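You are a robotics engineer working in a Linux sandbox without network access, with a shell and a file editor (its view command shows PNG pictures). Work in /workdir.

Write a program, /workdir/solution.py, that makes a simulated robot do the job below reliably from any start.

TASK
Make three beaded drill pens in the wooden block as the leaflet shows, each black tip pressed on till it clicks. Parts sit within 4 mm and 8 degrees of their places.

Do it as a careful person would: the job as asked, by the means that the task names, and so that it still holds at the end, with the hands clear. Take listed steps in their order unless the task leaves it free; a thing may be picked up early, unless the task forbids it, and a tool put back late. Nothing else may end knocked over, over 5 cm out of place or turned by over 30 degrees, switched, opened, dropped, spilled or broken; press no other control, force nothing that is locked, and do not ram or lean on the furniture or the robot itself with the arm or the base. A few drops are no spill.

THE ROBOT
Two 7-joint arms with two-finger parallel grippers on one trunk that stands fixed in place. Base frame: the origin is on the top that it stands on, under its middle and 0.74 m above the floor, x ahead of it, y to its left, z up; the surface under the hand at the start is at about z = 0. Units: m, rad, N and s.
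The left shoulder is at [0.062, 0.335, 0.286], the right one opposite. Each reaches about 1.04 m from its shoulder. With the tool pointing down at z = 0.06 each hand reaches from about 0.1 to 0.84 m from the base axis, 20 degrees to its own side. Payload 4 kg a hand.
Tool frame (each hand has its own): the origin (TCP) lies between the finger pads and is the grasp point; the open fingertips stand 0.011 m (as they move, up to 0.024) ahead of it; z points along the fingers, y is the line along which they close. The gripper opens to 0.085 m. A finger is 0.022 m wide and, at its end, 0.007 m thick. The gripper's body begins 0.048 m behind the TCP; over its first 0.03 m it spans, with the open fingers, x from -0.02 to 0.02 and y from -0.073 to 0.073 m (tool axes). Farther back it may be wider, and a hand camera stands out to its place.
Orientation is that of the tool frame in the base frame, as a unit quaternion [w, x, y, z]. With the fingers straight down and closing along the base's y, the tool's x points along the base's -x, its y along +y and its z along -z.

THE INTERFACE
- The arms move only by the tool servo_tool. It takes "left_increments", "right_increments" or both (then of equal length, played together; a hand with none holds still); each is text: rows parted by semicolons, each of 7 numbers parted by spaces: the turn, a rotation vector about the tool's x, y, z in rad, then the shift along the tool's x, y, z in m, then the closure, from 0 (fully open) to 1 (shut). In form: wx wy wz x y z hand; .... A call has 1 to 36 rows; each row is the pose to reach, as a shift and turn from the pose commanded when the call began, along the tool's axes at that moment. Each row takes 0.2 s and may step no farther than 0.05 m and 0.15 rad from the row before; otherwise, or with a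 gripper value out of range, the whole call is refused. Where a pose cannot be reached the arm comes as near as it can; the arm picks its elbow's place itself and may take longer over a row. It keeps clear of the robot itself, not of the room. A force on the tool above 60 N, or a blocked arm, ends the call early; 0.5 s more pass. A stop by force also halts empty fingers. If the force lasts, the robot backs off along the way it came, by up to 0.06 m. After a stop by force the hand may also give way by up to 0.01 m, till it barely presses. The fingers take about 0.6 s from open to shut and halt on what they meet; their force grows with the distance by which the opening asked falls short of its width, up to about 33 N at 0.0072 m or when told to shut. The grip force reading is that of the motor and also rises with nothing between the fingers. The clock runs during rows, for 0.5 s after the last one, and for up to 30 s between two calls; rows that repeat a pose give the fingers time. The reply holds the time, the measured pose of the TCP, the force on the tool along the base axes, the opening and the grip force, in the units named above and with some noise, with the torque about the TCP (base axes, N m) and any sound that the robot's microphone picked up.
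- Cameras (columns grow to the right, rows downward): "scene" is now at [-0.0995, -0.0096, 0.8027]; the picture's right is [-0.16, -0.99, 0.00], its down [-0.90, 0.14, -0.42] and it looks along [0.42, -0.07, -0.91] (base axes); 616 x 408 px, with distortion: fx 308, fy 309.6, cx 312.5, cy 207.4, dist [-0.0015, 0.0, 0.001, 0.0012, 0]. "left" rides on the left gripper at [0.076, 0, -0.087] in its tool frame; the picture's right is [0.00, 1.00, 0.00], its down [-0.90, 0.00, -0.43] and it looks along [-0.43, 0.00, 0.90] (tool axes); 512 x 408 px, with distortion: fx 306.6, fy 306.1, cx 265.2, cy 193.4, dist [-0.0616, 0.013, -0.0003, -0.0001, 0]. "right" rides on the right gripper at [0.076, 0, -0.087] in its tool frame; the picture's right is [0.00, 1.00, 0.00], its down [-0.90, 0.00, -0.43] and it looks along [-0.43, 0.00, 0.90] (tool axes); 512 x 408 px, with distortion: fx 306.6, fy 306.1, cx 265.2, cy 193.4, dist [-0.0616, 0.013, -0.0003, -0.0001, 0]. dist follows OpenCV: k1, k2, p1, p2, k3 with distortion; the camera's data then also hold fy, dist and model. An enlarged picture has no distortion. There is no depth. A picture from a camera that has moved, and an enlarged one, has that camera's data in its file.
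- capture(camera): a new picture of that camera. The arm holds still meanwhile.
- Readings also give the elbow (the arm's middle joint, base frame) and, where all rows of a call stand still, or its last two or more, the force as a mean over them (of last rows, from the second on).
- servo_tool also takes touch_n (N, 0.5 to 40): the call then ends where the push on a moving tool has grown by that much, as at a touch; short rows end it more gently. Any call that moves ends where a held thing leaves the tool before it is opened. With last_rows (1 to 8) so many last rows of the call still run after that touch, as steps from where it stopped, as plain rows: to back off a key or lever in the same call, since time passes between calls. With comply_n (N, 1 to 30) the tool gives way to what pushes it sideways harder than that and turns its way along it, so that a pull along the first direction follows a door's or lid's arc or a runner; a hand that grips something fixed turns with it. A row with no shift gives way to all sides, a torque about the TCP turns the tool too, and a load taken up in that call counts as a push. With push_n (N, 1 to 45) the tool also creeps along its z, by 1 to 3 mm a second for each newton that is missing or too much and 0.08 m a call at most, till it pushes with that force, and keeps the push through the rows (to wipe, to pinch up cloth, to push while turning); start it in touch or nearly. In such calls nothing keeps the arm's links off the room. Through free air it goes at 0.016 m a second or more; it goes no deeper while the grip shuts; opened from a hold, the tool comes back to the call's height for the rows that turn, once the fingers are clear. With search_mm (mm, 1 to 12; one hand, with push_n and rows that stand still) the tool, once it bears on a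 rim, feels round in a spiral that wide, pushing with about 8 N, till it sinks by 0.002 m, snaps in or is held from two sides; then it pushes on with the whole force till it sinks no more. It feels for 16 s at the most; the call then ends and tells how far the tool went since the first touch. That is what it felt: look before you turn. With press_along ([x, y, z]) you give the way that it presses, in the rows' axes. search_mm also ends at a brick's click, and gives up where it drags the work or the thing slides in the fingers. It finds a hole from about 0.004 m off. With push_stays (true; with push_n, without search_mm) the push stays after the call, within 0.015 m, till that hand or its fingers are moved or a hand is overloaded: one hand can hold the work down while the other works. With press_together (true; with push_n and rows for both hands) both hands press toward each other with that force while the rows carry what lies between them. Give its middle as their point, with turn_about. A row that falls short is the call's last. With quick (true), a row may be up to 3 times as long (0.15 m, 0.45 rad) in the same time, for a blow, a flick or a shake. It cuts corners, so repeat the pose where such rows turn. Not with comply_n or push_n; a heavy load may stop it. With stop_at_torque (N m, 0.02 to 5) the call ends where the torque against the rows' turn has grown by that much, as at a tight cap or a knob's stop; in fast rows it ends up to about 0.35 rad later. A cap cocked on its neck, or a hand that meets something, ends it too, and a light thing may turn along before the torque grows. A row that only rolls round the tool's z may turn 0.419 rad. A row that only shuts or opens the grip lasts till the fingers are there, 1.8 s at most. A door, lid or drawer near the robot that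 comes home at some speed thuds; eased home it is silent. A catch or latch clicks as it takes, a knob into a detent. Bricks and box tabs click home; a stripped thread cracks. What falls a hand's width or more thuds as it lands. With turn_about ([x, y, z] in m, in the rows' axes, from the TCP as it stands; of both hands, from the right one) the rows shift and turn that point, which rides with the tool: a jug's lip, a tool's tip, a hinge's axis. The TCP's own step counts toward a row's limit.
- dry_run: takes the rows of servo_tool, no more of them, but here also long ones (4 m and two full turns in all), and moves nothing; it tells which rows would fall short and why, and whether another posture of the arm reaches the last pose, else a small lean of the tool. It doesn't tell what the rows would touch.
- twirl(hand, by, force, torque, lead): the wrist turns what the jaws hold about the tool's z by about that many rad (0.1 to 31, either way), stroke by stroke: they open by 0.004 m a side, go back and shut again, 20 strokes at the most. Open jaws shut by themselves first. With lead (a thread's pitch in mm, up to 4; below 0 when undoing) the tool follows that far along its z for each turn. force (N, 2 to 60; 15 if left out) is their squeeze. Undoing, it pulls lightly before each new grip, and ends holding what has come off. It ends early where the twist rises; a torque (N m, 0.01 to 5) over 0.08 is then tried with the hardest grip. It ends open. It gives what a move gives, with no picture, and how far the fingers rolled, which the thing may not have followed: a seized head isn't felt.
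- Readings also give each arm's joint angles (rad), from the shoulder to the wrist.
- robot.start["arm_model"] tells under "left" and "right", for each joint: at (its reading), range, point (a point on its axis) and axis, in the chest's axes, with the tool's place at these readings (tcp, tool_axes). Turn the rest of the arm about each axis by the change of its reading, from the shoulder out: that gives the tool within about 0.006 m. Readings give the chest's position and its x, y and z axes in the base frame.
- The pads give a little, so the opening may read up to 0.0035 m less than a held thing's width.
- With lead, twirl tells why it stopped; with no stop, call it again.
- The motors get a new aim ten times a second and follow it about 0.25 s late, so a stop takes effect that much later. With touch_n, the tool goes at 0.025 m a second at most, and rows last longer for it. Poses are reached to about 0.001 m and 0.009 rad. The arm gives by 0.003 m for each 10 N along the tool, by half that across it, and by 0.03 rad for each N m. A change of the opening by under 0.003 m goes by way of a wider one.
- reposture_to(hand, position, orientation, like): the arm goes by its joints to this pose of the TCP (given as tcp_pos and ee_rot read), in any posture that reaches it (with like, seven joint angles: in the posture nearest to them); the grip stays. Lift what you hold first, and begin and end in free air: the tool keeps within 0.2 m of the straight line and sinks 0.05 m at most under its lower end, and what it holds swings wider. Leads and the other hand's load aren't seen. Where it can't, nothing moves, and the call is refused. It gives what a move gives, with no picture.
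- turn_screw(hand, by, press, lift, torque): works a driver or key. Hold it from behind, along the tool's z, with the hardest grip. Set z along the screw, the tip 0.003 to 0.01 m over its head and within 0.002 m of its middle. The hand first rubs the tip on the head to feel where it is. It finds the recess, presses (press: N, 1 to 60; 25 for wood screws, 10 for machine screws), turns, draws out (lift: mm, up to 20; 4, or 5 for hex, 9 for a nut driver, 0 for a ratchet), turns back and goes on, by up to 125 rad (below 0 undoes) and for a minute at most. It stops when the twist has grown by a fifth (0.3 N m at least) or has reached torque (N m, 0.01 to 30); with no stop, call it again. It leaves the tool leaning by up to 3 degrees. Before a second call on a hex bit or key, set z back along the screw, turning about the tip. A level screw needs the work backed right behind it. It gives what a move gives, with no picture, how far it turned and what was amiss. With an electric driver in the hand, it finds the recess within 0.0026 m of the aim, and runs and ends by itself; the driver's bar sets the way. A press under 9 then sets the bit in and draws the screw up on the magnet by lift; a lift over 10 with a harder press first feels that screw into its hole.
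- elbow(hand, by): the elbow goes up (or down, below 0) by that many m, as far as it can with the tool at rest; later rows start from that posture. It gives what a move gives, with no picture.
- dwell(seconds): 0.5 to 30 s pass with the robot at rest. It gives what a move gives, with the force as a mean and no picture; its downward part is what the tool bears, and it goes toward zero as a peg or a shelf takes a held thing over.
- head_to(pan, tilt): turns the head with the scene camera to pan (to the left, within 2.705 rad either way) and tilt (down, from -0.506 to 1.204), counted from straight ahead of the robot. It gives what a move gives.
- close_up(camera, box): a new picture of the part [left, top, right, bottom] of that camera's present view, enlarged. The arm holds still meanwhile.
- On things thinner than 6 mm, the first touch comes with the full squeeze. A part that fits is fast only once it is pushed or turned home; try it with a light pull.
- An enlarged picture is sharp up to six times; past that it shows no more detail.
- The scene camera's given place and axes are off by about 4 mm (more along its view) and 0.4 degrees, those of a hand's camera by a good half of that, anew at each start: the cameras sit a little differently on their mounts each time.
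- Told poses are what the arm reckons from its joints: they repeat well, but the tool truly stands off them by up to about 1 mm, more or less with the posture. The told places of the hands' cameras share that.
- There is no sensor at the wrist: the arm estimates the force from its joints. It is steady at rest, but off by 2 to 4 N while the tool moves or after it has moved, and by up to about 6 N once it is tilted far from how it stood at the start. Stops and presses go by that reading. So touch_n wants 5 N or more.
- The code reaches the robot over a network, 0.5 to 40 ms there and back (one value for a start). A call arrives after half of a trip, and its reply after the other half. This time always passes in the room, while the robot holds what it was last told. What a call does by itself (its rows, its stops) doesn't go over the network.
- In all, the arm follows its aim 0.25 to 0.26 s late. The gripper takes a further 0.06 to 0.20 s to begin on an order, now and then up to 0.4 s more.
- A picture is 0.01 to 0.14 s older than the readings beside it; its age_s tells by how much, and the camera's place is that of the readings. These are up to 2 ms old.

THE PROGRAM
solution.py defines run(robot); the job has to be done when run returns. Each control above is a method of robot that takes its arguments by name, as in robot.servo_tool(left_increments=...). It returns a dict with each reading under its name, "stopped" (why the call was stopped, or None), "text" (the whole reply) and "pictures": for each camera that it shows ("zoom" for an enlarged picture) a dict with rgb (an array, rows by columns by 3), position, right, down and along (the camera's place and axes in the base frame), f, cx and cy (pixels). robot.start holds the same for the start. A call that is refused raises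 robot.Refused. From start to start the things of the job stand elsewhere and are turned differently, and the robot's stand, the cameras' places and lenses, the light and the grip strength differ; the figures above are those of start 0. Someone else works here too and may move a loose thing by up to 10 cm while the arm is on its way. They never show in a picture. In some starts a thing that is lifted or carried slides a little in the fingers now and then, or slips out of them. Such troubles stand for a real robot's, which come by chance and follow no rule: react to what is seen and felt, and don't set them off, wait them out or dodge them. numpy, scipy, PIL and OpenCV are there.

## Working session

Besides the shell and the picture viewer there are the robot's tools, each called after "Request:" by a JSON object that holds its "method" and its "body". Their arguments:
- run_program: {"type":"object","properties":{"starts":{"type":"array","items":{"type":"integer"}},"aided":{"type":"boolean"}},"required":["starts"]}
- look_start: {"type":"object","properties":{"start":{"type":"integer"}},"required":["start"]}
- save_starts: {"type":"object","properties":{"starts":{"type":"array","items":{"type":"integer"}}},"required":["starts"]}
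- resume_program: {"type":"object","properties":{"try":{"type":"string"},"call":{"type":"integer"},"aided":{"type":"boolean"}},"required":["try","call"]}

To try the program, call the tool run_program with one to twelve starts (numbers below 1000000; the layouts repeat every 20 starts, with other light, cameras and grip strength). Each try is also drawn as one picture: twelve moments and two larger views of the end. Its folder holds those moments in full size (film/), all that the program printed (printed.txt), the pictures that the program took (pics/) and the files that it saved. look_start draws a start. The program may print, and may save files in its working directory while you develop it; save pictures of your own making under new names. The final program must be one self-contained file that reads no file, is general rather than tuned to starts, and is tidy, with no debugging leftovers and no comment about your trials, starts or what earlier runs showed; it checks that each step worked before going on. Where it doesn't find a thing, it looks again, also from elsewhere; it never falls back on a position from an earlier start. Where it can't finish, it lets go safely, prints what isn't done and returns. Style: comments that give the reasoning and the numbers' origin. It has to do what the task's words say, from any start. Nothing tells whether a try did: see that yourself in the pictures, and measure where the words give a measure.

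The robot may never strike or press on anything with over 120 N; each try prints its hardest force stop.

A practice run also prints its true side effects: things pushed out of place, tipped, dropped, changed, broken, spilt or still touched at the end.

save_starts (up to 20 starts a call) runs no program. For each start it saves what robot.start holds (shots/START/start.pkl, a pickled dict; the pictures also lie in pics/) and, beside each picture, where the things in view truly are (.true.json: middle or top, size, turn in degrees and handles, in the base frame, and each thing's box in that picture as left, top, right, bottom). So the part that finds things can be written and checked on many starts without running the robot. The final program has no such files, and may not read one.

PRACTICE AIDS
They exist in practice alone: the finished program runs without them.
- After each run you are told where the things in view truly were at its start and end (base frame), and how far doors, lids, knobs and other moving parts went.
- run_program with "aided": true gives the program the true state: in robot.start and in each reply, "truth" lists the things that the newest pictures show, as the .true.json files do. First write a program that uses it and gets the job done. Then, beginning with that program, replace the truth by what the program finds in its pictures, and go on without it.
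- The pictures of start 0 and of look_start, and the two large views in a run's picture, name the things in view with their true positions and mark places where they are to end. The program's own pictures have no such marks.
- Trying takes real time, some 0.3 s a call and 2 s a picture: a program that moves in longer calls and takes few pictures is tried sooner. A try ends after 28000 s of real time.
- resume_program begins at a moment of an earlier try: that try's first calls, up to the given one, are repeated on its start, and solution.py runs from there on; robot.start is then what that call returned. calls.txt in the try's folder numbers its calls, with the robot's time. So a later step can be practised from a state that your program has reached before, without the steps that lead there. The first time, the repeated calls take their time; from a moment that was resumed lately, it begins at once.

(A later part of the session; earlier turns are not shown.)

Request:
{"method": "run_program", "body": {"starts": [86,93,95,82,84,72,59,47,48,51,56,41]}}

```text
start 86: the program ran to its end; ended at 896 s after 736 calls; force stops 0; side effects: none; picture: runs/031_start86/film.png
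truly, at the start (base frame, m): silver pen barrel middle [0.236, 0.424, 0.034], turned 90.0 degrees; lilac pen grip middle [0.397, 0.372, 0.026], turned 121.0 degrees; red bead middle [0.258, -0.265, 0.008], turned 80.0 degrees; orange bead middle [0.23, -0.045, 0.016], turned 91.0 degrees; yellow bead middle [0.108, 0.134, 0.008], turned 102.0 degrees; silver pen barrel middle [0.237, 0.364, 0.034], turned 90.0 degrees; lilac pen grip middle [0.386, 0.315, 0.026], turned -56.0 degrees; green bead middle [0.386, -0.235, 0.017], turned 99.0 degrees; teal bead middle [0.398, -0.057, 0.016], turned -40.0 degrees; blue bead middle [0.153, -0.07, 0.008], turned 118.0 degrees; silver pen barrel middle [0.237, 0.304, 0.034], turned 90.0 degrees; purple bead middle [0.27, -0.114, 0.017], turned -34.0 degrees; pink bead middle [0.355, 0.246, 0.016], turned 47.0 degrees; white bead middle [0.36, 0.187, 0.017], turned 141.0 degrees; black placer tip middle [0.408, -0.133, 0.021], turned 116.0 degrees; black placer tip middle [0.084, -0.235, 0.012], turned 112.0 degrees
truly, at the end (base frame, m): silver pen barrel middle [0.265, 0.078, 0.078], turned 19.0 degrees; lilac pen grip middle [0.265, 0.143, 0.069], turned 163.0 degrees; silver pen barrel middle [0.265, 0.143, 0.078], turned 37.0 degrees; lilac pen grip middle [0.265, 0.208, 0.069], turned -28.0 degrees; silver pen barrel middle [0.265, 0.208, 0.078], turned 37.0 degrees; lilac pen grip middle [0.266, 0.078, 0.069], turned 142.0 degrees; purple bead middle [0.266, 0.077, 0.095], turned -32.0 degrees; pink bead middle [0.265, 0.078, 0.109], turned 90.0 degrees; white bead middle [0.266, 0.078, 0.123], turned 149.0 degrees; black placer tip middle [0.265, 0.208, 0.142], turned 90.0 degrees; black placer tip middle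 [0.265, 0.078, 0.142], turned 90.0 degrees; black placer tip middle [0.265, 0.143, 0.142], turned -90.0 degrees; pink t-shirt middle [0.264, 0.685, 0.036], its own corners (two of the hem, then the upper outer ends) [[0.257, 0.749, 0.005], [0.244, 0.717, 0.006], [0.283, 0.607, 0.005], [0.232, 0.763, 0.006]], the middle of its top edge [0.296, 0.744, 0.037], 20% lying open; white washing basket middle [0.365, 0.69, 0.03], turned -90.0 degrees; yellow t-shirt middle [0.508, 0.685, 0.036], its own corners (two of the hem, then the upper outer ends) [[0.501, 0.749, 0.005], [0.488, 0.717, 0.006], [0.527, 0.607, 0.005], [0.476, 0.763, 0.006]], the middle of its top edge [0.54, 0.744, 0.037], 20% lying open

start 93: the program ran to its end; ended at 1132 s after 792 calls; force stops 0; side effects: none; picture: runs/031_start93/film.png
truly, at the start (base frame, m): silver pen barrel middle [0.286, 0.375, 0.034], turned 90.0 degrees; red bead middle [0.485, 0.032, 0.008], turned 23.0 degrees; orange bead middle [0.253, -0.203, 0.016], turned 54.0 degrees; yellow bead middle [0.38, -0.119, 0.017], turned -43.0 degrees; silver pen barrel middle [0.286, 0.315, 0.034], turned 90.0 degrees; lilac pen grip middle [0.421, 0.513, 0.017], turned 121.0 degrees; green bead middle [0.424, -0.293, 0.017], turned 120.0 degrees; teal bead middle [0.447, -0.099, 0.016], turned -79.0 degrees; blue bead middle [0.175, 0.052, 0.008], turned -50.0 degrees; silver pen barrel middle [0.286, 0.255, 0.034], turned 90.0 degrees; lilac pen grip middle [0.236, 0.169, 0.026], turned 160.0 degrees; purple bead middle [0.182, -0.35, 0.008], turned 96.0 degrees; pink bead middle [0.224, 0.128, 0.016], turned -157.0 degrees; white bead middle [0.139, 0.063, 0.008], turned 106.0 degrees; black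 placer tip middle [0.162, -0.032, 0.012], turned 71.0 degrees; black placer tip middle [0.416, -0.041, 0.021], turned 52.0 degrees
truly, at the end (base frame, m): silver pen barrel middle [0.315, 0.03, 0.078], turned 52.0 degrees; red bead middle [0.315, 0.161, 0.095], turned 30.0 degrees; yellow bead middle [0.315, 0.161, 0.123], turned -60.0 degrees; silver pen barrel middle [0.315, 0.095, 0.078], turned 64.0 degrees; lilac pen grip middle [0.316, 0.095, 0.069], turned -140.0 degrees; green bead middle [0.315, 0.095, 0.095], turned 154.0 degrees; teal bead middle [0.315, 0.094, 0.109], turned -91.0 degrees; blue bead middle [0.315, 0.094, 0.123], turned -122.0 degrees; silver pen barrel middle [0.315, 0.16, 0.078], turned 25.0 degrees; lilac pen grip middle [0.315, 0.16, 0.069], turned 143.0 degrees; purple bead middle [0.182, -0.35, 0.008], turned 96.0 degrees; pink bead middle [0.224, 0.128, 0.016], turned -157.0 degrees; white bead middle [0.139, 0.063, 0.008], turned 106.0 degrees; black placer tip middle [0.162, -0.032, 0.012], turned 71.0 degrees; black placer tip middle [0.315, 0.16, 0.142], turned 91.0 degrees; black placer tip middle [0.315, 0.095, 0.143], turned -90.0 degrees
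Pen 3, lilac grip: there is no room to take hold of the lilac grip.
Pen 3, lilac grip: there is no room to take hold of the lilac grip.
Pen 3, lilac grip: there is no room to take hold of the lilac grip.
Pen 3, lilac grip: there is no room to take hold of the lilac grip.
Pen 3, lilac grip: there is no room to take hold of the lilac grip.
Pen 3, lilac grip: there is no room to take hold of the lilac grip.
Pen 3, lilac grip: there is no room to take hold of the lilac grip.
Pen 1, black tip: the fingers shut on 6 mm, not on the part.
Not done: pen 3 from the left lacks its lilac grip, purple bead, pink bead, white bead, black tip

start 95: the program ran to its end; ended at 954 s after 741 calls; force stops 0; side effects: none; picture: runs/031_start95/film.png
truly, at the start (base frame, m): silver pen barrel middle [0.236, 0.425, 0.034], turned 90.0 degrees; lilac pen grip middle [0.402, 0.495, 0.026], turned 20.0 degrees; red bead middle [0.211, -0.245, 0.017], turned -142.0 degrees; orange bead middle [0.274, -0.036, 0.016], turned -43.0 degrees; yellow bead middle [0.327, 0.181, 0.017], turned 136.0 degrees; silver pen barrel middle [0.236, 0.365, 0.034], turned 90.0 degrees; green bead middle [0.183, 0.087, 0.017], turned 7.0 degrees; teal bead middle [0.378, -0.303, 0.007], turned -51.0 degrees; blue bead middle [0.32, -0.174, 0.017], turned 36.0 degrees; silver pen barrel middle [0.236, 0.305, 0.034], turned 90.0 degrees; lilac pen grip middle [0.419, 0.29, 0.026], turned 73.0 degrees; purple bead middle [0.331, -0.307, 0.008], turned 99.0 degrees; pink bead middle [0.13, 0.268, 0.007], turned -179.0 degrees; white bead middle [0.351, 0.047, 0.017], turned -139.0 degrees; black placer tip middle [0.188, -0.088, 0.021], turned -101.0 degrees; black placer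 tip middle [0.396, -0.09, 0.021], turned 106.0 degrees
truly, at the end (base frame, m): lilac pen grip middle [0.265, 0.21, 0.069], turned -38.0 degrees; silver pen barrel middle [0.265, 0.145, 0.078], turned 72.0 degrees; lilac pen grip middle [0.265, 0.08, 0.069], turned 88.0 degrees; green bead middle [0.265, 0.145, 0.095], turned 3.0 degrees; lilac pen grip middle [0.265, 0.145, 0.069], turned 23.0 degrees; purple bead middle [0.266, 0.08, 0.095], turned 88.0 degrees; pink bead middle [0.266, 0.08, 0.108], turned 180.0 degrees; white bead middle [0.265, 0.08, 0.122], turned -149.0 degrees; black placer tip middle [0.265, 0.145, 0.142], turned -89.0 degrees; black placer tip middle [0.265, 0.21, 0.143], turned 90.0 degrees; black placer tip middle [0.265, 0.08, 0.142], turned 90.0 degrees; pink t-shirt middle [0.264, 0.685, 0.036], its own corners (two of the hem, then the upper outer ends) [[0.257, 0.749, 0.005], [0.244, 0.717, 0.006], [0.282, 0.607, 0.005], [0.232, 0.763, 0.006]], the middle of its top edge [0.296, 0.745, 0.037], 20% lying open; white washing basket middle [0.365, 0.69, 0.03], turned -90.0 degrees; yellow t-shirt middle [0.508, 0.685, 0.036], its own corners (two of the hem, then the upper outer ends) [[0.501, 0.749, 0.005], [0.488, 0.717, 0.006], [0.526, 0.607, 0.005], [0.476, 0.763, 0.006]], the middle of its top edge [0.54, 0.745, 0.037], 20% lying open

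start 82: the program ran to its end; ended at 926 s after 782 calls; force stops 0; side effects: none; picture: runs/031_start82/film.png
truly, at the start (base frame, m): silver pen barrel middle [0.236, 0.424, 0.034], turned 90.0 degrees; lilac pen grip middle [0.387, 0.416, 0.026], turned -131.0 degrees; red bead middle [0.383, 0.078, 0.017], turned -165.0 degrees; orange bead middle [0.33, 0.043, 0.016], turned -107.0 degrees; yellow bead middle [0.227, -0.105, 0.017], turned -46.0 degrees; silver pen barrel middle [0.237, 0.364, 0.034], turned 90.0 degrees; lilac pen grip middle [0.368, 0.296, 0.026], turned -59.0 degrees; green bead middle [0.402, 0.027, 0.017], turned 16.0 degrees; teal bead middle [0.409, -0.215, 0.016], turned 97.0 degrees; blue bead middle [0.14, -0.118, 0.008], turned -138.0 degrees; silver pen barrel middle [0.237, 0.304, 0.034], turned 90.0 degrees; lilac pen grip middle [0.328, 0.403, 0.026], turned -90.0 degrees; purple bead middle [0.371, 0.191, 0.017], turned 49.0 degrees; pink bead middle [0.127, 0.271, 0.007], turned 111.0 degrees; white bead middle [0.15, 0.057, 0.008], turned 45.0 degrees; black placer tip middle [0.175, -0.27, 0.012], turned -36.0 degrees
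truly, at the end (base frame, m): silver pen barrel middle [0.268, 0.079, 0.078], turned 66.0 degrees; lilac pen grip middle [0.268, 0.079, 0.069], turned 141.0 degrees; red bead middle [0.267, 0.209, 0.095], turned -148.0 degrees; orange bead middle [0.267, 0.21, 0.109], turned -89.0 degrees; silver pen barrel middle [0.268, 0.144, 0.078], turned 67.0 degrees; lilac pen grip middle [0.268, 0.143, 0.069], turned -101.0 degrees; green bead middle [0.268, 0.144, 0.095], turned 33.0 degrees; silver pen barrel middle [0.267, 0.209, 0.078], turned 54.0 degrees; lilac pen grip middle [0.267, 0.209, 0.069], turned -55.0 degrees; purple bead middle [0.268, 0.079, 0.095], turned 58.0 degrees; pink bead middle [0.268, 0.079, 0.109], turned 91.0 degrees; white bead middle [0.268, 0.079, 0.123], turned 60.0 degrees; black placer tip middle [0.268, 0.144, 0.142], turned -90.0 degrees; black placer tip middle [0.268, 0.079, 0.143], turned 90.0 degrees; black placer tip middle [0.267, 0.209, 0.142], turned 91.0 degrees; pink t-shirt middle [0.264, 0.685, 0.036], its own corners (two of the hem, then the upper outer ends) [[0.257, 0.749, 0.005], [0.244, 0.717, 0.006], [0.283, 0.607, 0.005], [0.232, 0.763, 0.006]], the middle of its top edge [0.296, 0.744, 0.037], 20% lying open
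Pen 1, black tip: the black tip can't be brought to its place as it is held.

start 84: the program ran to its end; ended at 830 s after 686 calls; force stops 0; side effects: none; picture: runs/031_start84/film.png
truly, at the start (base frame, m): silver pen barrel middle [0.286, 0.375, 0.034], turned 90.0 degrees; lilac pen grip middle [0.164, 0.249, 0.017], turned -175.0 degrees; red bead middle [0.386, -0.241, 0.017], turned -155.0 degrees; orange bead middle [0.47, 0.244, 0.016], turned -74.0 degrees; yellow bead middle [0.293, -0.244, 0.017], turned 155.0 degrees; silver pen barrel middle [0.286, 0.315, 0.034], turned 90.0 degrees; lilac pen grip middle [0.474, 0.287, 0.026], turned -52.0 degrees; green bead middle [0.448, -0.318, 0.008], turned -150.0 degrees; teal bead middle [0.354, -0.319, 0.007], turned -140.0 degrees; blue bead middle [0.461, -0.026, 0.017], turned -16.0 degrees; silver pen barrel middle [0.286, 0.255, 0.034], turned 90.0 degrees; lilac pen grip middle [0.407, 0.414, 0.026], turned -132.0 degrees; purple bead middle [0.192, -0.137, 0.008], turned 90.0 degrees; pink bead middle [0.459, -0.16, 0.016], turned 96.0 degrees; white bead middle [0.41, 0.064, 0.017], turned 96.0 degrees; black placer tip middle [0.347, -0.136, 0.021], turned -139.0 degrees
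truly, at the end (base frame, m): lilac pen grip middle [0.315, 0.03, 0.069], turned -171.0 degrees; orange bead middle [0.315, 0.16, 0.109], turned -89.0 degrees; yellow bead middle [0.315, 0.16, 0.123], turned 149.0 degrees; silver pen barrel middle [0.315, 0.095, 0.078], turned 38.0 degrees; lilac pen grip middle [0.315, 0.095, 0.069], turned -115.0 degrees; green bead middle [0.315, 0.095, 0.095], turned -60.0 degrees; lilac pen grip middle [0.315, 0.159, 0.069], turned -131.0 degrees; purple bead middle [0.315, 0.03, 0.095], turned 64.0 degrees; pink bead middle [0.315, 0.03, 0.109], turned 135.0 degrees; white bead middle [0.315, 0.03, 0.123], turned 90.0 degrees; black placer tip middle [0.315, 0.16, 0.143], turned -91.0 degrees; black placer tip middle [0.315, 0.03, 0.143], turned 90.0 degrees; black placer tip middle [0.315, 0.095, 0.142], turned 89.0 degrees; pink t-shirt middle [0.314, 0.635, 0.036], its own corners (two of the hem, then the upper outer ends) [[0.307, 0.699, 0.005], [0.294, 0.667, 0.006], [0.332, 0.557, 0.005], [0.282, 0.713, 0.006]], the middle of its top edge [0.346, 0.695, 0.037], 20% lying open; white washing basket middle [0.415, 0.64, 0.03], turned -90.0 degrees; yellow t-shirt middle [0.558, 0.635, 0.036], its own corners (two of the hem, then the upper outer ends) [[0.551, 0.699, 0.005], [0.538, 0.667, 0.006], [0.576, 0.557, 0.005], [0.526, 0.713, 0.006]], the middle of its top edge [0.59, 0.695, 0.037], 20% lying open

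start 72: the program ran to its end; ended at 900 s after 726 calls; force stops 0; side effects: none; picture: runs/031_start72/film.png
truly, at the start (base frame, m): silver pen barrel middle [0.286, 0.425, 0.034], turned 90.0 degrees; lilac pen grip middle [0.294, 0.455, 0.026], turned -94.0 degrees; red bead middle [0.127, 0.175, 0.008], turned 116.0 degrees; orange bead middle [0.168, 0.29, 0.007], turned 33.0 degrees; yellow bead middle [0.186, -0.1, 0.008], turned 119.0 degrees; silver pen barrel middle [0.286, 0.365, 0.034], turned 90.0 degrees; lilac pen grip middle [0.402, 0.529, 0.026], turned -11.0 degrees; green bead middle [0.423, 0.084, 0.017], turned 119.0 degrees; teal bead middle [0.2, -0.023, 0.009], turned -97.0 degrees; blue bead middle [0.391, 0.049, 0.017], turned 9.0 degrees; silver pen barrel middle [0.286, 0.305, 0.034], turned 90.0 degrees; lilac pen grip middle [0.459, 0.562, 0.014], turned -17.0 degrees; purple bead middle [0.371, -0.231, 0.017], turned -114.0 degrees; pink bead middle [0.427, -0.081, 0.016], turned -145.0 degrees; white bead middle [0.163, 0.233, 0.008], turned 165.0 degrees; black placer tip middle [0.317, -0.024, 0.021], turned -80.0 degrees
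truly, at the end (base frame, m): silver pen barrel middle [0.315, 0.08, 0.078], turned 52.0 degrees; lilac pen grip middle [0.315, 0.145, 0.069], turned -79.0 degrees; silver pen barrel middle [0.315, 0.145, 0.078], turned 36.0 degrees; lilac pen grip middle [0.315, 0.211, 0.069], turned -91.0 degrees; green bead middle [0.315, 0.146, 0.095], turned 121.0 degrees; blue bead middle [0.315, 0.145, 0.123], turned -3.0 degrees; silver pen barrel middle [0.315, 0.21, 0.078], turned 37.0 degrees; lilac pen grip middle [0.315, 0.08, 0.069], turned -57.0 degrees; purple bead middle [0.316, 0.08, 0.095], turned -90.0 degrees; pink bead middle [0.316, 0.08, 0.109], turned -135.0 degrees; white bead middle [0.316, 0.08, 0.123], turned 150.0 degrees; black placer tip middle [0.315, 0.21, 0.142], turned 90.0 degrees; black placer tip middle [0.315, 0.08, 0.142], turned -89.0 degrees; black placer tip middle [0.315, 0.145, 0.142], turned 89.0 degrees; pink t-shirt middle [0.314, 0.685, 0.036], its own corners (two of the hem, then the upper outer ends) [[0.307, 0.749, 0.005], [0.294, 0.717, 0.006], [0.332, 0.607, 0.005], [0.282, 0.763, 0.006]], the middle of its top edge [0.346, 0.745, 0.037], 20% lying open; white washing basket middle [0.415, 0.691, 0.03], turned -90.0 degrees
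Pen 1, lilac grip: the fingers shut on 10 mm, not on the part.

start 59: the program ran to its end; ended at 1063 s after 843 calls; force stops 0; side effects: none; picture: runs/031_start59/film.png
truly, at the start (base frame, m): silver pen barrel middle [0.287, 0.374, 0.034], turned 90.0 degrees; lilac pen grip middle [0.147, 0.138, 0.017], turned -68.0 degrees; red bead middle [0.516, 0.087, 0.009], turned -114.0 degrees; orange bead middle [0.158, -0.215, 0.007], turned -130.0 degrees; yellow bead middle [0.388, 0.18, 0.017], turned 166.0 degrees; silver pen barrel middle [0.287, 0.314, 0.034], turned 90.0 degrees; lilac pen grip middle [0.375, 0.305, 0.026], turned 92.0 degrees; green bead middle [0.332, -0.14, 0.017], turned -151.0 degrees; teal bead middle [0.189, 0.194, 0.007], turned -108.0 degrees; blue bead middle [0.2, 0.013, 0.008], turned 172.0 degrees; silver pen barrel middle [0.287, 0.254, 0.034], turned 90.0 degrees; purple bead middle [0.233, -0.334, 0.008], turned -158.0 degrees; pink bead middle [0.167, 0.231, 0.007], turned -169.0 degrees; white bead middle [0.422, -0.264, 0.017], turned 14.0 degrees; black placer tip middle [0.155, -0.257, 0.012], turned 38.0 degrees; black placer tip middle [0.387, 0.03, 0.021], turned 81.0 degrees
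truly, at the end (base frame, m): silver pen barrel middle [0.315, 0.03, 0.078], turned 48.0 degrees; lilac pen grip middle [0.315, 0.095, 0.069], turned -65.0 degrees; yellow bead middle [0.315, 0.16, 0.123], turned -179.0 degrees; lilac pen grip middle [0.315, 0.16, 0.069], turned 48.0 degrees; blue bead middle [0.315, 0.095, 0.123], turned 180.0 degrees; silver pen barrel middle [0.315, 0.16, 0.078], turned 48.0 degrees; lilac pen grip middle [0.315, 0.03, 0.069], turned -3.0 degrees; purple bead middle [0.315, 0.03, 0.095], turned -57.0 degrees; pink bead middle [0.315, 0.03, 0.109], turned 180.0 degrees; white bead middle [0.315, 0.03, 0.123], turned 30.0 degrees; black placer tip middle [0.315, 0.095, 0.143], turned 91.0 degrees; black placer tip middle [0.315, 0.03, 0.143], turned 90.0 degrees; black placer tip middle [0.315, 0.16, 0.142], turned 89.0 degrees; pink t-shirt middle [0.314, 0.635, 0.036], its own corners (two of the hem, then the upper outer ends) [[0.307, 0.699, 0.005], [0.294, 0.667, 0.006], [0.333, 0.557, 0.005], [0.282, 0.713, 0.006]], the middle of its top edge [0.346, 0.694, 0.037], 20% lying open; white washing basket middle [0.415, 0.64, 0.03], turned -90.0 degrees; yellow t-shirt middle [0.558, 0.635, 0.036], its own corners (two of the hem, then the upper outer ends) [[0.551, 0.699, 0.005], [0.538, 0.667, 0.006], [0.577, 0.557, 0.005], [0.526, 0.713, 0.006]], the middle of its top edge [0.59, 0.694, 0.037], 20% lying open

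start 47: the program ran to its end; ended at 789 s after 666 calls; force stops 0; side effects: none; picture: runs/031_start47/film.png
truly, at the start (base frame, m): silver pen barrel middle [0.286, 0.325, 0.034], turned 90.0 degrees; lilac pen grip middle [0.205, 0.413, 0.017], turned 160.0 degrees; red bead middle [0.369, -0.35, 0.017], turned -108.0 degrees; orange bead middle [0.224, -0.132, 0.016], turned -71.0 degrees; yellow bead middle [0.177, -0.035, 0.008], turned 49.0 degrees; silver pen barrel middle [0.286, 0.265, 0.034], turned 90.0 degrees; lilac pen grip middle [0.473, 0.384, 0.026], turned 25.0 degrees; green bead middle [0.23, -0.064, 0.017], turned -5.0 degrees; teal bead middle [0.106, 0.153, 0.007], turned -10.0 degrees; blue bead middle [0.034, -0.159, 0.008], turned 17.0 degrees; silver pen barrel middle [0.286, 0.205, 0.034], turned 90.0 degrees; lilac pen grip middle [0.244, 0.36, 0.026], turned -119.0 degrees; purple bead middle [0.47, -0.047, 0.017], turned -77.0 degrees; pink bead middle [0.102, -0.081, 0.007], turned 138.0 degrees; white bead middle [0.189, -0.083, 0.008], turned -3.0 degrees; black placer tip middle [0.231, -0.026, 0.021], turned 28.0 degrees
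truly, at the end (base frame, m): silver pen barrel middle [0.315, -0.02, 0.078], turned 6.0 degrees; lilac pen grip middle [0.315, 0.045, 0.069], turned 170.0 degrees; red bead middle [0.315, 0.11, 0.095], turned -124.0 degrees; orange bead middle [0.315, 0.109, 0.109], turned -45.0 degrees; yellow bead middle [0.315, 0.11, 0.123], turned 86.0 degrees; silver pen barrel middle [0.315, 0.045, 0.078], turned 23.0 degrees; lilac pen grip middle [0.315, -0.02, 0.069], turned 30.0 degrees; green bead middle [0.315, 0.045, 0.095], turned -1.0 degrees; teal bead middle [0.315, 0.045, 0.109], turned -46.0 degrees; silver pen barrel middle [0.315, 0.11, 0.078], turned 23.0 degrees; lilac pen grip middle [0.315, 0.11, 0.069], turned -118.0 degrees; purple bead middle [0.315, -0.02, 0.095], turned -93.0 degrees; pink bead middle [0.315, -0.02, 0.109], turned 180.0 degrees; white bead middle [0.315, -0.02, 0.123], turned 0.0 degrees; black placer tip middle [0.315, 0.045, 0.143], turned 89.0 degrees; black placer tip middle [0.315, -0.02, 0.143], turned 89.0 degrees

start 48: the program ran to its end; ended at 713 s after 597 calls; force stops 0; side effects: none; picture: runs/031_start48/film.png
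truly, at the start (base frame, m): silver pen barrel middle [0.286, 0.275, 0.034], turned 90.0 degrees; lilac pen grip middle [0.222, 0.377, 0.026], turned -143.0 degrees; red bead middle [0.47, -0.125, 0.017], turned -43.0 degrees; orange bead middle [0.218, -0.254, 0.016], turned 8.0 degrees; yellow bead middle [0.406, -0.065, 0.017], turned -10.0 degrees; silver pen barrel middle [0.286, 0.215, 0.034], turned 90.0 degrees; lilac pen grip middle [0.233, 0.339, 0.026], turned 23.0 degrees; green bead middle [0.465, -0.323, 0.017], turned 80.0 degrees; teal bead middle [0.439, -0.211, 0.016], turned 65.0 degrees; blue bead middle [0.335, -0.158, 0.017], turned 132.0 degrees; silver pen barrel middle [0.286, 0.155, 0.034], turned 90.0 degrees; lilac pen grip middle [0.495, 0.11, 0.008], turned 102.0 degrees; purple bead middle [0.364, -0.311, 0.017], turned 14.0 degrees; pink bead middle [0.15, -0.227, 0.007], turned 54.0 degrees; white bead middle [0.404, -0.005, 0.017], turned 2.0 degrees; black placer tip middle [0.258, -0.286, 0.021], turned 49.0 degrees
truly, at the end (base frame, m): silver pen barrel middle [0.315, -0.07, 0.078], turned 36.0 degrees; lilac pen grip middle [0.315, -0.005, 0.069], turned -112.0 degrees; yellow bead middle [0.315, 0.06, 0.123], turned -29.0 degrees; silver pen barrel middle [0.315, -0.005, 0.078], turned 40.0 degrees; lilac pen grip middle [0.315, 0.06, 0.069], turned -42.0 degrees; green bead middle [0.315, -0.004, 0.095], turned 89.0 degrees; teal bead middle [0.315, -0.005, 0.109], turned 90.0 degrees; blue bead middle [0.315, -0.004, 0.123], turned 153.0 degrees; silver pen barrel middle [0.315, 0.06, 0.078], turned 39.0 degrees; lilac pen grip middle [0.315, -0.07, 0.069], turned 98.0 degrees; purple bead middle [0.316, -0.069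, 0.095], turned 3.0 degrees; pink bead middle [0.315, -0.069, 0.109], turned 92.0 degrees; white bead middle [0.316, -0.07, 0.123], turned 2.0 degrees; black placer tip middle [0.315, -0.005, 0.142], turned 88.0 degrees; black placer tip middle [0.315, -0.07, 0.143], turned 89.0 degrees; black placer tip middle [0.315, 0.06, 0.143], turned 88.0 degrees

start 51: the program ran to its end; ended at 1667 s after 744 calls; force stops 0; side effects: none; picture: runs/031_start51/film.png
truly, at the start (base frame, m): silver pen barrel middle [0.287, 0.324, 0.034], turned 90.0 degrees; lilac pen grip middle [0.095, 0.118, 0.017], turned 51.0 degrees; red bead middle [0.455, -0.144, 0.017], turned -65.0 degrees; orange bead middle [0.407, -0.343, 0.016], turned 2.0 degrees; yellow bead middle [0.37, 0.06, 0.017], turned -3.0 degrees; silver pen barrel middle [0.287, 0.264, 0.034], turned 90.0 degrees; lilac pen grip middle [0.39, 0.129, 0.026], turned -7.0 degrees; green bead middle [0.414, -0.01, 0.017], turned -99.0 degrees; teal bead middle [0.227, 0.001, 0.016], turned -36.0 degrees; blue bead middle [0.398, -0.099, 0.017], turned -129.0 degrees; silver pen barrel middle [0.287, 0.204, 0.034], turned 90.0 degrees; lilac pen grip middle [0.243, 0.367, 0.026], turned -1.0 degrees; purple bead middle [0.468, -0.028, 0.017], turned -134.0 degrees; pink bead middle [0.313, -0.335, 0.016], turned 78.0 degrees; white bead middle [0.366, -0.134, 0.017], turned -105.0 degrees; black placer tip middle [0.33, -0.111, 0.021], turned 123.0 degrees
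truly, at the end (base frame, m): lilac pen grip middle [0.095, 0.118, 0.017], turned 51.0 degrees; red bead middle [0.316, 0.11, 0.095], turned 0.0 degrees; orange bead middle [0.316, 0.11, 0.109], turned 45.0 degrees; yellow bead middle [0.315, 0.11, 0.123], turned -2.0 degrees; silver pen barrel middle [0.287, 0.264, 0.034], turned 90.0 degrees; green bead middle [0.414, -0.01, 0.017], turned -99.0 degrees; teal bead middle [0.227, 0.001, 0.016], turned -36.0 degrees; blue bead middle [0.398, -0.099, 0.017], turned -129.0 degrees; silver pen barrel middle [0.287, 0.204, 0.034], turned 90.0 degrees; lilac pen grip middle [0.315, 0.11, 0.069], turned 9.0 degrees; purple bead middle [0.468, -0.028, 0.017], turned -134.0 degrees; pink bead middle [0.267, -0.261, 0.016], turned 74.0 degrees; white bead middle [0.366, -0.134, 0.017], turned -105.0 degrees; black placer tip middle [0.33, -0.111, 0.021], turned 123.0 degrees; black placer tip middle [0.323, -0.368, 0.012], turned 60.0 degrees; black placer tip middle [0.315, 0.11, 0.142], turned 89.0 degrees
Pen 1, silver barrel: there is no room to take hold of the silver barrel.
Pen 2, silver barrel: the silver part is never where it was seen.
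Pen 2, silver barrel: the silver barrel is out of reach.
Pen 2, silver barrel: the silver barrel is out of reach.
Pen 2, silver barrel: the silver barrel is out of reach.
Pen 2, silver barrel: the silver barrel is out of reach.
Pen 2, silver barrel: the silver barrel is out of reach.
Pen 2, silver barrel: the silver barrel is out of reach.
Pen 3, silver barrel: the silver barrel is out of reach.
Pen 3, silver barrel: the silver barrel is out of reach.
Pen 3, silver barrel: the silver barrel is out of reach.
Pen 3, silver barrel: the silver barrel is out of reach.
Pen 3, silver barrel: the silver barrel is out of reach.
Pen 3, silver barrel: the silver barrel is out of reach.
Pen 3, silver barrel: the silver barrel is out of reach.
Not done: pen 2 from the left lacks its silver barrel, lilac grip, green bead, teal bead, blue bead, black tip
Not done: pen 3 from the left lacks its silver barrel, lilac grip, purple bead, pink bead, white bead, black tip

start 56: the program ran to its end; ended at 902 s after 740 calls; force stops 0; side effects: none; picture: runs/031_start56/film.png
truly, at the start (base frame, m): silver pen barrel middle [0.286, 0.275, 0.034], turned 90.0 degrees; lilac pen grip middle [0.396, 0.307, 0.026], turned 0.0 degrees; red bead middle [0.233, -0.098, 0.017], turned 120.0 degrees; orange bead middle [0.267, -0.364, 0.016], turned -90.0 degrees; yellow bead middle [0.435, -0.046, 0.017], turned 140.0 degrees; silver pen barrel middle [0.286, 0.215, 0.034], turned 90.0 degrees; lilac pen grip middle [0.072, 0.198, 0.017], turned -75.0 degrees; green bead middle [0.306, -0.416, 0.008], turned 112.0 degrees; teal bead middle [0.459, -0.18, 0.016], turned -60.0 degrees; silver pen barrel middle [0.286, 0.155, 0.034], turned 90.0 degrees; lilac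 pen grip middle [0.217, 0.077, 0.026], turned -15.0 degrees; purple bead middle [0.404, -0.084, 0.017], turned -24.0 degrees; pink bead middle [0.424, 0.068, 0.016], turned -26.0 degrees; white bead middle [0.207, -0.27, 0.008], turned 67.0 degrees; black placer tip middle [0.406, -0.354, 0.021], turned -66.0 degrees; black placer tip middle [0.396, -0.239, 0.021], turned 158.0 degrees
truly, at the end (base frame, m): lilac pen grip middle [0.315, -0.07, 0.069], turned -49.0 degrees; orange bead middle [0.315, 0.06, 0.109], turned -88.0 degrees; yellow bead middle [0.315, 0.061, 0.123], turned 149.0 degrees; silver pen barrel middle [0.315, -0.005, 0.078], turned 21.0 degrees; lilac pen grip middle [0.315, 0.06, 0.069], turned -137.0 degrees; green bead middle [0.315, -0.005, 0.095], turned 90.0 degrees; teal bead middle [0.315, -0.005, 0.109], turned -45.0 degrees; blue bead middle [0.315, -0.005, 0.123], turned 0.0 degrees; lilac pen grip middle [0.315, -0.005, 0.069], turned -44.0 degrees; purple bead middle [0.316, -0.07, 0.095], turned -28.0 degrees; pink bead middle [0.316, -0.07, 0.109], turned -46.0 degrees; white bead middle [0.316, -0.071, 0.123], turned 90.0 degrees; black placer tip middle [0.315, -0.07, 0.143], turned -89.0 degrees; black placer tip middle [0.315, -0.005, 0.143], turned 90.0 degrees; black placer tip middle [0.315, 0.06, 0.142], turned 88.0 degrees; pink t-shirt middle [0.314, 0.535, 0.036], its own corners (two of the hem, then the upper outer ends) [[0.307, 0.599, 0.005], [0.294, 0.567, 0.006], [0.332, 0.457, 0.005], [0.282, 0.613, 0.006]], the middle of its top edge [0.346, 0.595, 0.037], 20% lying open
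Pen 3, lilac grip: the lilac grip doesn't go on.

start 41: the program ran to its end; ended at 760 s after 627 calls; force stops 0; side effects: none; picture: runs/031_start41/film.png
truly, at the start (base frame, m): silver pen barrel middle [0.236, 0.225, 0.034], turned 90.0 degrees; lilac pen grip middle [0.324, 0.09, 0.026], turned 145.0 degrees; red bead middle [0.138, -0.203, 0.008], turned 95.0 degrees; orange bead middle [0.408, -0.122, 0.016], turned -56.0 degrees; yellow bead middle [0.348, -0.179, 0.017], turned -35.0 degrees; silver pen barrel middle [0.236, 0.165, 0.034], turned 90.0 degrees; lilac pen grip middle [0.396, 0.184, 0.026], turned -58.0 degrees; green bead middle [0.18, -0.013, 0.017], turned 8.0 degrees; teal bead middle [0.355, -0.005, 0.016], turned 23.0 degrees; blue bead middle [0.383, -0.339, 0.017], turned -7.0 degrees; silver pen barrel middle [0.236, 0.105, 0.034], turned 90.0 degrees; lilac pen grip middle [0.371, 0.363, 0.017], turned 164.0 degrees; purple bead middle [0.414, -0.216, 0.017], turned 63.0 degrees; pink bead middle [0.135, -0.245, 0.007], turned -2.0 degrees; white bead middle [0.183, -0.314, 0.017], turned 98.0 degrees; black placer tip middle [0.387, -0.374, 0.021], turned -70.0 degrees
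truly, at the end (base frame, m): silver pen barrel middle [0.265, -0.12, 0.078], turned 39.0 degrees; lilac pen grip middle [0.265, 0.01, 0.069], turned 130.0 degrees; orange bead middle [0.265, 0.011, 0.109], turned -90.0 degrees; yellow bead middle [0.265, 0.011, 0.123], turned -60.0 degrees; silver pen barrel middle [0.265, -0.055, 0.078], turned 41.0 degrees; lilac pen grip middle [0.265, -0.055, 0.069], turned -117.0 degrees; green bead middle [0.265, -0.055, 0.095], turned 1.0 degrees; teal bead middle [0.265, -0.055, 0.109], turned 0.0 degrees; blue bead middle [0.265, -0.055, 0.123], turned 30.0 degrees; silver pen barrel middle [0.265, 0.01, 0.078], turned 39.0 degrees; lilac pen grip middle [0.265, -0.12, 0.069], turned 56.0 degrees; purple bead middle [0.265, -0.12, 0.095], turned 32.0 degrees; pink bead middle [0.265, -0.121, 0.109], turned 0.0 degrees; white bead middle [0.265, -0.12, 0.123], turned 90.0 degrees; black placer tip middle [0.265, -0.12, 0.143], turned -89.0 degrees; black placer tip middle [0.265, -0.055, 0.143], turned -90.0 degrees
Pen 3, lilac grip: the lilac grip can't be brought to its place as it is held.
Then the lilac grip can't be brought to its place as it is held.
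```

```bash
cd /workdir; python dev/sum.py 031 2>&1 | cut -c1-170 | grep -v "out of reach" | head -110
```

```text
## 031_start41 added 18 760.2 END real 1351 grip 36 LAY 0 looks 3
   312.6 !! TROUBLE in carry - the lilac grip can't be brought to its place as it is held (call 224)
   312.6 !! TROUBLE in carry - the lilac grip can't be brought to its place as it is held (call 224)
## 031_start47 added 18 789.5 END real 1399 grip 32 LAY 2 looks 3
   738.0    fit#93 measure_hold tip n=16 score 0.71 mm [-0.1 -0.  -0.4] deg [-0.4  0.1 -0.1]
   748.1 lower short 7.5
## 031_start48 added 18 713.2 END real 1276 grip 33 LAY 0 looks 3
   633.4    fit#79 measure_hold tip n=16 score 0.60 mm [ 0.4  0.2 -0.5] deg [ 0.5 -0.1  0.5]
## 031_start51 added 6 1667.3 END real 3010 grip 26 LAY 0 looks 47
   58.9 inspect False sil[287, 206, 33]L:0.57 slope 0 [26s cpu]
   87.9 inspect False sil[286, 205, 33]L:0.33 slope 0 [30s cpu]
   121.2 inspect False sil[286, 264, 33]L:0.46 slope 0 [7s cpu]
   131.4 inspect False sil[286, 205, 34]L:0.38 slope 0 [23s cpu]
   158.2 !! TROUBLE in reach_for - there is no room to take hold of the silver barrel (call 57)
   209.0 inspect False sil[288, 265, 33]L:0.39 slope 0 [5s cpu]
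   242.7 inspect False sil[286, 263, 34]L:1.00 slope 0 [16s cpu]
   347.5 inspect False sil[285, 264, 33]L:1.00 slope 0 [10s cpu]
   388.1 inspect False sil[287, 206, 33]L:0.20 slope 0 [4s cpu]
   395.4 inspect False sil[288, 266, 33]L:0.04 slope 0 [16s cpu]
   453.6 inspect False sil[223, 349, 15]L:0.31 slope -4 [17s cpu]
   502.4 inspect False sil[287, 206, 34]L:0.08 slope 0 [6s cpu]
   523.5 inspect False sil[276, -375, 7]L:0.28 slope -1 [6s cpu]
   568.7 inspect False sil[229, 432, 15]L:0.15 slope -5 [10s cpu]
   583.8 inspect False sil[353, 465, 17]L:0.27 slope 2 [5s cpu]
   592.5 inspect False sil[262, 428, 20]L:0.28 slope 6 [18s cpu]
   707.0 inspect False sil[476, -4, 15]L:0.15 slope -3 [11s cpu]
   730.2 inspect False sil[485, -104, 10]L:0.32 slope 5 [9s cpu]
   730.2 !! TROUBLE in reach_for - the silver part is never where it was seen (call 326)
   827.5 inspect False sil[230, 431, 17]L:0.04 slope -6 [25s cpu]
   878.4 inspect False sil[566, 269, 6]L:0.13 slope -4
   900.0 inspect False sil[561, -47, 6]L:0.11 slope -3 [3s cpu]
   931.7 inspect False sil[326, -356, 15]L:0.17 slope -3 [12s cpu]
   947.1 inspect False sil[278, -353, 15]L:0.15 slope -3 [22s cpu]
   1000.2 inspect False sil[473, 236, 15]L:0.17 slope -4 [11s cpu]
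   1024.2 inspect False sil[480, 254, 27]L:0.31 slope -17 [6s cpu]
   1033.7 inspect False sil[476, 320, 15]L:0.30 slope -3 [8s cpu]
   1059.9 inspect False sil[457, 416, 15]L:1.00 slope -4 [16s cpu]
   1509.6    fit#191 measure_hold tall n=3 score 0.75 mm [-0.2  0.   0.2] deg [-0.3 -0.1  9.7]
## 031_start56 added 18 901.9 END real 1695 grip 19 LAY 0 looks 4
   300.9 inspect False lil[398, 307, 26]:0.69
   329.1 lower short 33.2
   343.0 lower short 34.3
   356.9 lower short 33.7
   370.9 lower short 34.6
   384.9 lower short 34.6
   388.6 !! TROUBLE in put_on_pen - the lilac grip doesn't go on (call 289)
   524.0    fit#56 measure_hold tall n=3 score 0.71 mm [-0.  -0.   0.1] deg [-0.3 -0.4  3. ]
## 031_start59 added 18 1062.8 END real 1814 grip 25 LAY 1 looks 26
   352.0 inspect False lil[-77, 403, 9]L:0.05 slope 0
   423.8 inspect False lil[563, 15, 9]L:0.23 slope 0
   503.6 inspect False lil[475, -293, 18]L:0.04 slope 1 [3s cpu]
   526.3 inspect False lil[324, 32, 67]L:0.37 slope 53 [5s cpu]
   789.1    fit#77 measure_pen other n=1 score 0.38 mm [ 2.1 -1.   0.2] deg [ 0.2  0.1 -0. ]
## 031_start72 added 18 900.3 END real 1597 grip 24 LAY 1 looks 3
   228.1 !! TROUBLE in grasp - the fingers shut on 10 mm, not on the part (call 164)
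   448.6 lower short 33.6
   530.0 look_on_pen rise 0.2 yaw 5.2
   711.8    fit#86 measure_pen other n=1 score 0.41 mm [-0.3 -1.2  0. ] deg [ 0.4  0.3 -0. ]
## 031_start82 added 18 926.4 END real 1601 grip 33 LAY 4 looks 5
   427.4 look_on_pen rise 0.1 yaw 5.8
   514.8    fit#51 measure_pen other n=1 score 0.39 mm [-0.4  0.2  0.3] deg [-0.1 -0.1 -0. ]
   707.7    fit#84 measure_hold tip n=16 score 0.69 mm [ 0.3 -0.2 -0.5] deg [-1.5  0.3 -2.1]
   753.9    call 630 servo_tool r {} stop: stopped in row 1 (right hand): the held thing left the tool; the commanded pose is now the measured one z 182.
   755.4    fit#88 measure_hold tip n=1 score 0.40 mm [ 4.7 -0.1  5.4] deg [0.7 2.4 0.9]
   755.4    fit#89 measure_hold tip n=45 score 0.52 mm [3.9 0.1 3. ] deg [ 1.4 -1.9  0. ]
   757.8 !! TROUBLE in carry - the black tip can't be brought to its place as it is held (call 637)
   885.1 lower short 7.3
## 031_start84 added 18 829.6 END real 1472 grip 22 LAY 2 looks 3
   403.6 inspect False pur[190, -136, 8]L:0.35 slope 1
   523.1    fit#64 measure_pen other n=1 score 0.40 mm [-1.1 -0.8  0.1] deg [0.1 0.2 0. ]
   747.4    fit#91 measure_hold tip n=16 score 0.79 mm [0.2 0.  0.1] deg [-0.5  0.1  2.2]
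   791.6 lower short 7.9
## 031_start86 added 18 896.3 END real 1610 grip 40 LAY 3 looks 6
   480.1 inspect False gre[383, -235, 16]:0.44 [4s cpu]
   712.1    fit#78 measure_pen other n=1 score 0.36 mm [0.5 0.  0.1] deg [0.5 0.1 0. ]
   794.0    fit#90 measure_hold tip n=45 score 0.55 mm [ 3.6 -0.2  1.6] deg [ 5.8 10.7 -3.3]
   794.0    fit#91 measure_hold tip n=16 score 0.63 mm [-2.1 -0.2  2.8] deg [ 1.1 -3.9 -0.4]
## 031_start93 added 13 1132.2 END real 2155 grip 36 LAY 2 looks 12
   378.9 inspect False lil[310, 26, 67]L:0.13 slope 50 [5s cpu]
   389.2 !! TROUBLE in reach_for - there is no room to take hold of the lilac grip (call 278)
   435.8 !! TROUBLE in reach_for - there is no room to take hold of the lilac grip (call 304)
   479.7 !! TROUBLE in reach_for - there is no room to take hold of the lilac grip (call 332)
   529.4 !! TROUBLE in reach_for - there is no room to take hold of the lilac grip (call 360)
   563.2 !! TROUBLE in reach_for - there is no room to take hold of the lilac grip (call 388)
   611.5 !! TROUBLE in reach_for - there is no room to take hold of the lilac grip (call 416)
   660.1 !! TROUBLE in reach_for - there is no room to take hold of the lilac grip (call 444)
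   991.0    fit#102 measure_hold tall n=3 score 0.69 mm [-0.9  0.4  0.1] deg [-1.1  0.9 -8.1]
   1019.2 !! TROUBLE in grasp - the fingers shut on 6 mm, not on the part (call 697)
## 031_start95 added 18 954.4 END real 1636 grip 39 LAY 2 looks 8
   442.4    fit#40 measure_hold grip n=45 score 0.49 mm [-1.9  0.6  8.9] deg [-0.8  3.3 -0. ]
   453.0 lower short 35.5
   456.4    fit#43 measure_hold grip n=45 score 0.63 mm [-5.4 -0.3  0.1] deg [1.1 0.1 0. ]
   467.1 lower short 36.3
   480.5 lower short 34.2
   494.1 lower short 35.6
   497.5    fit#50 measure_hold grip n=45 score 0.48 mm [-1.3  0.2 -2.9] deg [-0.3 -0.8 -0. ]
   643.3    fit#68 measure_pen other n=1 score 0.40 mm [ 0.4 -1.  -0. ] deg [-0.1  0.   0. ]
   814.9    fit#86 measure_pen other n=1 score 0.38 mm [-2.2  0.5  0. ] deg [ 0.4 -0.3  0. ]
```

```bash
cd /workdir && head -60 runs/031_start51/trace.txt | cut -c1-330
```

```text
   0.0    fit#1 find_block bench n=8 score 0.59 mm [3.2 7.3 0. ] deg [-0.   0.  -0.4]
   0.0    fit#2 find_leaflet other n=8 score 0.49 mm [ 2.1 -0.7 -0. ] deg [-0.  -0.1 -4.9]
  12.0 camera_correction 0.74 [-0.2  1.8 -3.7] 
  12.0 camera_correction 0.62 [-1.5  0.7  0.2] 
  18.7 look_at right [297.2  43.4  49. ] 
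  18.7    fit#3 measure_bench bench n=9 score 0.58 mm [15.4  1.9 -0.6] deg [0. 0. 0.]
  23.3    fit#4 survey bench n=1 score 0.74 mm [-2.6 -2.6 -4.3] deg [0.1 0.5 0.2]
  23.3 notice lil[244,368,26]:0.69 lil[390,129,26]:0.60 bla[329,-111,21]:0.59 sil[287,206,33]L:0.57 lil[94,120,17]:0.56 bla[298,-245,21]:0.55 bla[320,-369,12]:0.54 sil[288,265,34]L:0.50 sil[289,326,33]L:0.48 red[453,-145,16]:0.44 pin[309,-335,15]:0.44 ora[403,-344,15]:0.42 pur[467,-29,16]:0.42 gre[413,-11,16]:0.42 blu[396,-99,16
  23.3 plan_for sil[287, 206, 33]L:0.57 -> right cost 3.7 tilt 15 w3  
  58.9    fit#5 inspect barrel n=1 score 0.38 mm [-0.7 -0.9 -0.1] deg [ 0.  -0.   0.3]
  58.9    fit#6 inspect barrel n=1 score 0.25 mm [-5.5 -0.7 -0.2] deg [ 0.  -0.   0.1]
  58.9    fit#7 inspect barrel n=24 score 0.35 mm [ 0.3  1.2 -8.6] deg [-13.9  -0.8  -0. ]
  58.9    fit#8 inspect barrel n=24 score 0.39 mm [  0.9  -1.  -20.6] deg [ 0.9 -1.8  2.1]
  58.9    fit#9 inspect barrel n=24 score 0.40 mm [ -0.6  -1.  -19.8] deg [0.9 6.5 0. ]
  58.9 notice lil[244,368,26]:0.69 lil[390,129,26]:0.60 bla[329,-111,21]:0.59 lil[94,120,17]:0.56 bla[298,-245,21]:0.55 bla[320,-369,12]:0.54 sil[287,264,33]L:0.49 red[453,-145,16]:0.44 pin[309,-335,15]:0.44 ora[403,-344,15]:0.42 pur[467,-29,16]:0.42 gre[413,-11,16]:0.42 blu[396,-99,16]:0.42 whi[364,-134,16]:0.36 sil[295,319,40]
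  58.9 inspect False sil[287, 206, 33]L:0.57 slope 0 [26s cpu]
  58.9 plan_for sil[286, 205, 33]L:0.33 -> right cost 2.9 tilt 15 w3  
  87.9    fit#10 inspect barrel n=1 score 0.39 mm [-0.7 -1.2 -0. ] deg [0.  0.  0.5]
  87.9    fit#11 inspect barrel n=1 score 0.29 mm [-3.4 -1.  -0.2] deg [0. 0. 0.]
  87.9    fit#12 inspect barrel n=24 score 0.42 mm [ -0.6  -0.4 -23. ] deg [ 1.4 -0.   0. ]
  87.9    fit#13 inspect barrel n=24 score 0.40 mm [ -0.5  -1.3 -21.5] deg [-13.3  -3.2   1.6]
  87.9    fit#14 inspect barrel n=24 score 0.43 mm [ -0.5  -0.1 -21.1] deg [ 1.   6.5 -0. ]
  87.9 notice lil[244,368,26]:0.69 lil[390,129,26]:0.60 bla[329,-111,21]:0.59 lil[94,120,17]:0.56 bla[298,-245,21]:0.55 bla[320,-369,12]:0.54 sil[286,264,33]L:0.46 red[453,-145,16]:0.44 pin[309,-335,15]:0.44 ora[403,-344,15]:0.42 pur[467,-29,16]:0.42 gre[413,-11,16]:0.42 blu[396,-99,16]:0.42 whi[364,-134,16]:0.36 sil[272,317,38]
  87.9 inspect False sil[286, 205, 33]L:0.33 slope 0 [30s cpu]
  87.9 plan_for sil[286, 264, 33]L:0.46 -> right cost 3.3 tilt 10 w3  
 121.2    fit#15 inspect barrel n=1 score 0.35 mm [-1.5 -1.3 -0. ] deg [ 0.  -0.   0.5]
 121.2    fit#16 inspect barrel n=1 score 0.29 mm [-5.3 -1.1 -0.1] deg [ 0. -0.  0.]
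 121.2    fit#17 inspect barrel n=24 score 0.35 mm [ -0.6   0.7 -19.3] deg [16.6 -0.2 -0. ]
 121.2    fit#18 inspect barrel n=24 score 0.33 mm [  0.5   0.  -17.3] deg [16.5 -0.7 -0.6]
 121.2    fit#19 inspect barrel n=24 score 0.36 mm [  0.1  -0.3 -20.2] deg [-13.2   7.4   0. ]
 121.2 notice lil[244,368,26]:0.69 sil[286,324,33]L:0.61 lil[390,129,26]:0.60 bla[329,-111,21]:0.59 lil[94,120,17]:0.56 bla[298,-245,21]:0.55 bla[320,-369,12]:0.54 red[453,-145,16]:0.44 pin[309,-335,15]:0.44 ora[403,-344,15]:0.42 pur[467,-29,16]:0.42 gre[413,-11,16]:0.42 blu[396,-99,16]:0.42 sil[286,205,34]L:0.38 whi[364,-134,16
 121.2 inspect False sil[286, 264, 33]L:0.46 slope 0 [7s cpu]
 121.2 plan_for sil[286, 205, 34]L:0.38 -> right cost 2.9 tilt 15 w3  
 131.4    fit#20 inspect barrel n=1 score 0.38 mm [-0.5 -1.4 -0.1] deg [ 0.  -0.   0.5]
 131.4    fit#21 inspect barrel n=1 score 0.28 mm [-2.3 -1.1 -0.1] deg [0.  0.  0.1]
 131.4    fit#22 inspect barrel n=24 score 0.42 mm [ -0.9   0.6 -21.8] deg [15.7 -2.  -0. ]
 131.4    fit#23 inspect barrel n=24 score 0.39 mm [  1.3   0.6 -22.8] deg [16.2 -2.9 -2.3]
 131.4    fit#24 inspect barrel n=24 score 0.43 mm [  0.5  -0.4 -21.4] deg [1.  5.8 0. ]
 131.4 notice lil[244,368,26]:0.69 lil[390,129,26]:0.60 bla[329,-111,21]:0.59 lil[94,120,17]:0.56 bla[298,-245,21]:0.55 bla[320,-369,12]:0.54 red[453,-145,16]:0.44 pin[309,-335,15]:0.44 ora[403,-344,15]:0.42 pur[467,-29,16]:0.42 gre[413,-11,16]:0.42 blu[396,-99,16]:0.42 whi[364,-134,16]:0.36 sil[291,319,40]L:0.36 sil[286,264,33]
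 131.4 inspect False sil[286, 205, 34]L:0.38 slope 0 [23s cpu]
 131.4 plan_for sil[286, 264, 33]L:0.33 -> right cost 3.3 tilt 10 w3  
 158.2    fit#25 inspect barrel n=1 score 0.27 mm [-1.1 -0.8 -0.2] deg [-0.   0.   0.2]
 158.2    fit#26 inspect barrel n=1 score 0.38 mm [ 0.1 -0.7  0. ] deg [-0.  0. -0.]
 158.2    fit#27 inspect barrel n=1 score 0.27 mm [-4.9 -1.2 -0.1] deg [ 0.  -0.  -0.2]
 158.2    fit#28 inspect barrel n=24 score 0.38 mm [ 0.3 -4.6  7.8] deg [-0.2  2.8 -0. ]
 158.2    fit#29 inspect barrel n=1 score 0.42 mm [-0.8 -0.1  0.2] deg [ 1.4  0.5 -0. ]
 158.2    fit#30 inspect barrel n=24 score 0.38 mm [ -0.    0.6 -16.1] deg [-13.   -1.5   1.7]
 158.2    fit#31 inspect barrel n=24 score 0.44 mm [-0.1  1.5  8.9] deg [-13.5   6.5  -0. ]
 158.2 inspect True sil[281, 289, 16]L:1.00 slope -0 
 158.2 plan_for sil[281, 289, 16]L:1.00 -> None [5s cpu]
 158.2 slide False sil[281, 289, 16]L:1.00 
 158.2 plan_for sil[281, 289, 16]L:1.00 -> None [6s cpu]
 158.2 !! TROUBLE in reach_for - there is no room to take hold of the silver barrel (call 57)
 179.3    fit#32 survey block n=1 score 0.78 mm [-0.1  0.1 -0. ] deg [ 0.  0. -0.]
 179.3    fit#33 survey board n=2 score 0.74 mm [-0.  -0.2 -0. ] deg [0. 0. 0.]
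 179.3 notice sil[281,289,16]L:1.00 lil[244,368,26]:0.69 lil[94,120,17]:0.60 lil[390,129,26]:0.59 bla[298,-245,21]:0.57 bla[320,-369,12]:0.56 bla[329,-111,21]:0.54 sil[288,326,33]L:0.53 red[453,-145,16]:0.45 blu[396,-99,16]:0.43 pur[467,-29,16]:0.43 gre[413,-11,16]:0.41 pin[309,-335,15]:0.41 ora[403,-344,15]:0.40 sil[288,265,33]
 179.3 plan_for sil[281, 289, 16]L:1.00 -> None [4s cpu]
 179.3 plan_for sil[288, 265, 33]L:0.39 -> right cost 3.8 tilt 10 w3  
 209.0    fit#34 inspect barrel n=1 score 0.34 mm [-1.  -1.2 -0.1] deg [-0.   0.   0.2]
 209.0    fit#35 inspect barrel n=1 score 0.28 mm [-7.1 -1.1  0. ] deg [ 0.  0. -0.]
```

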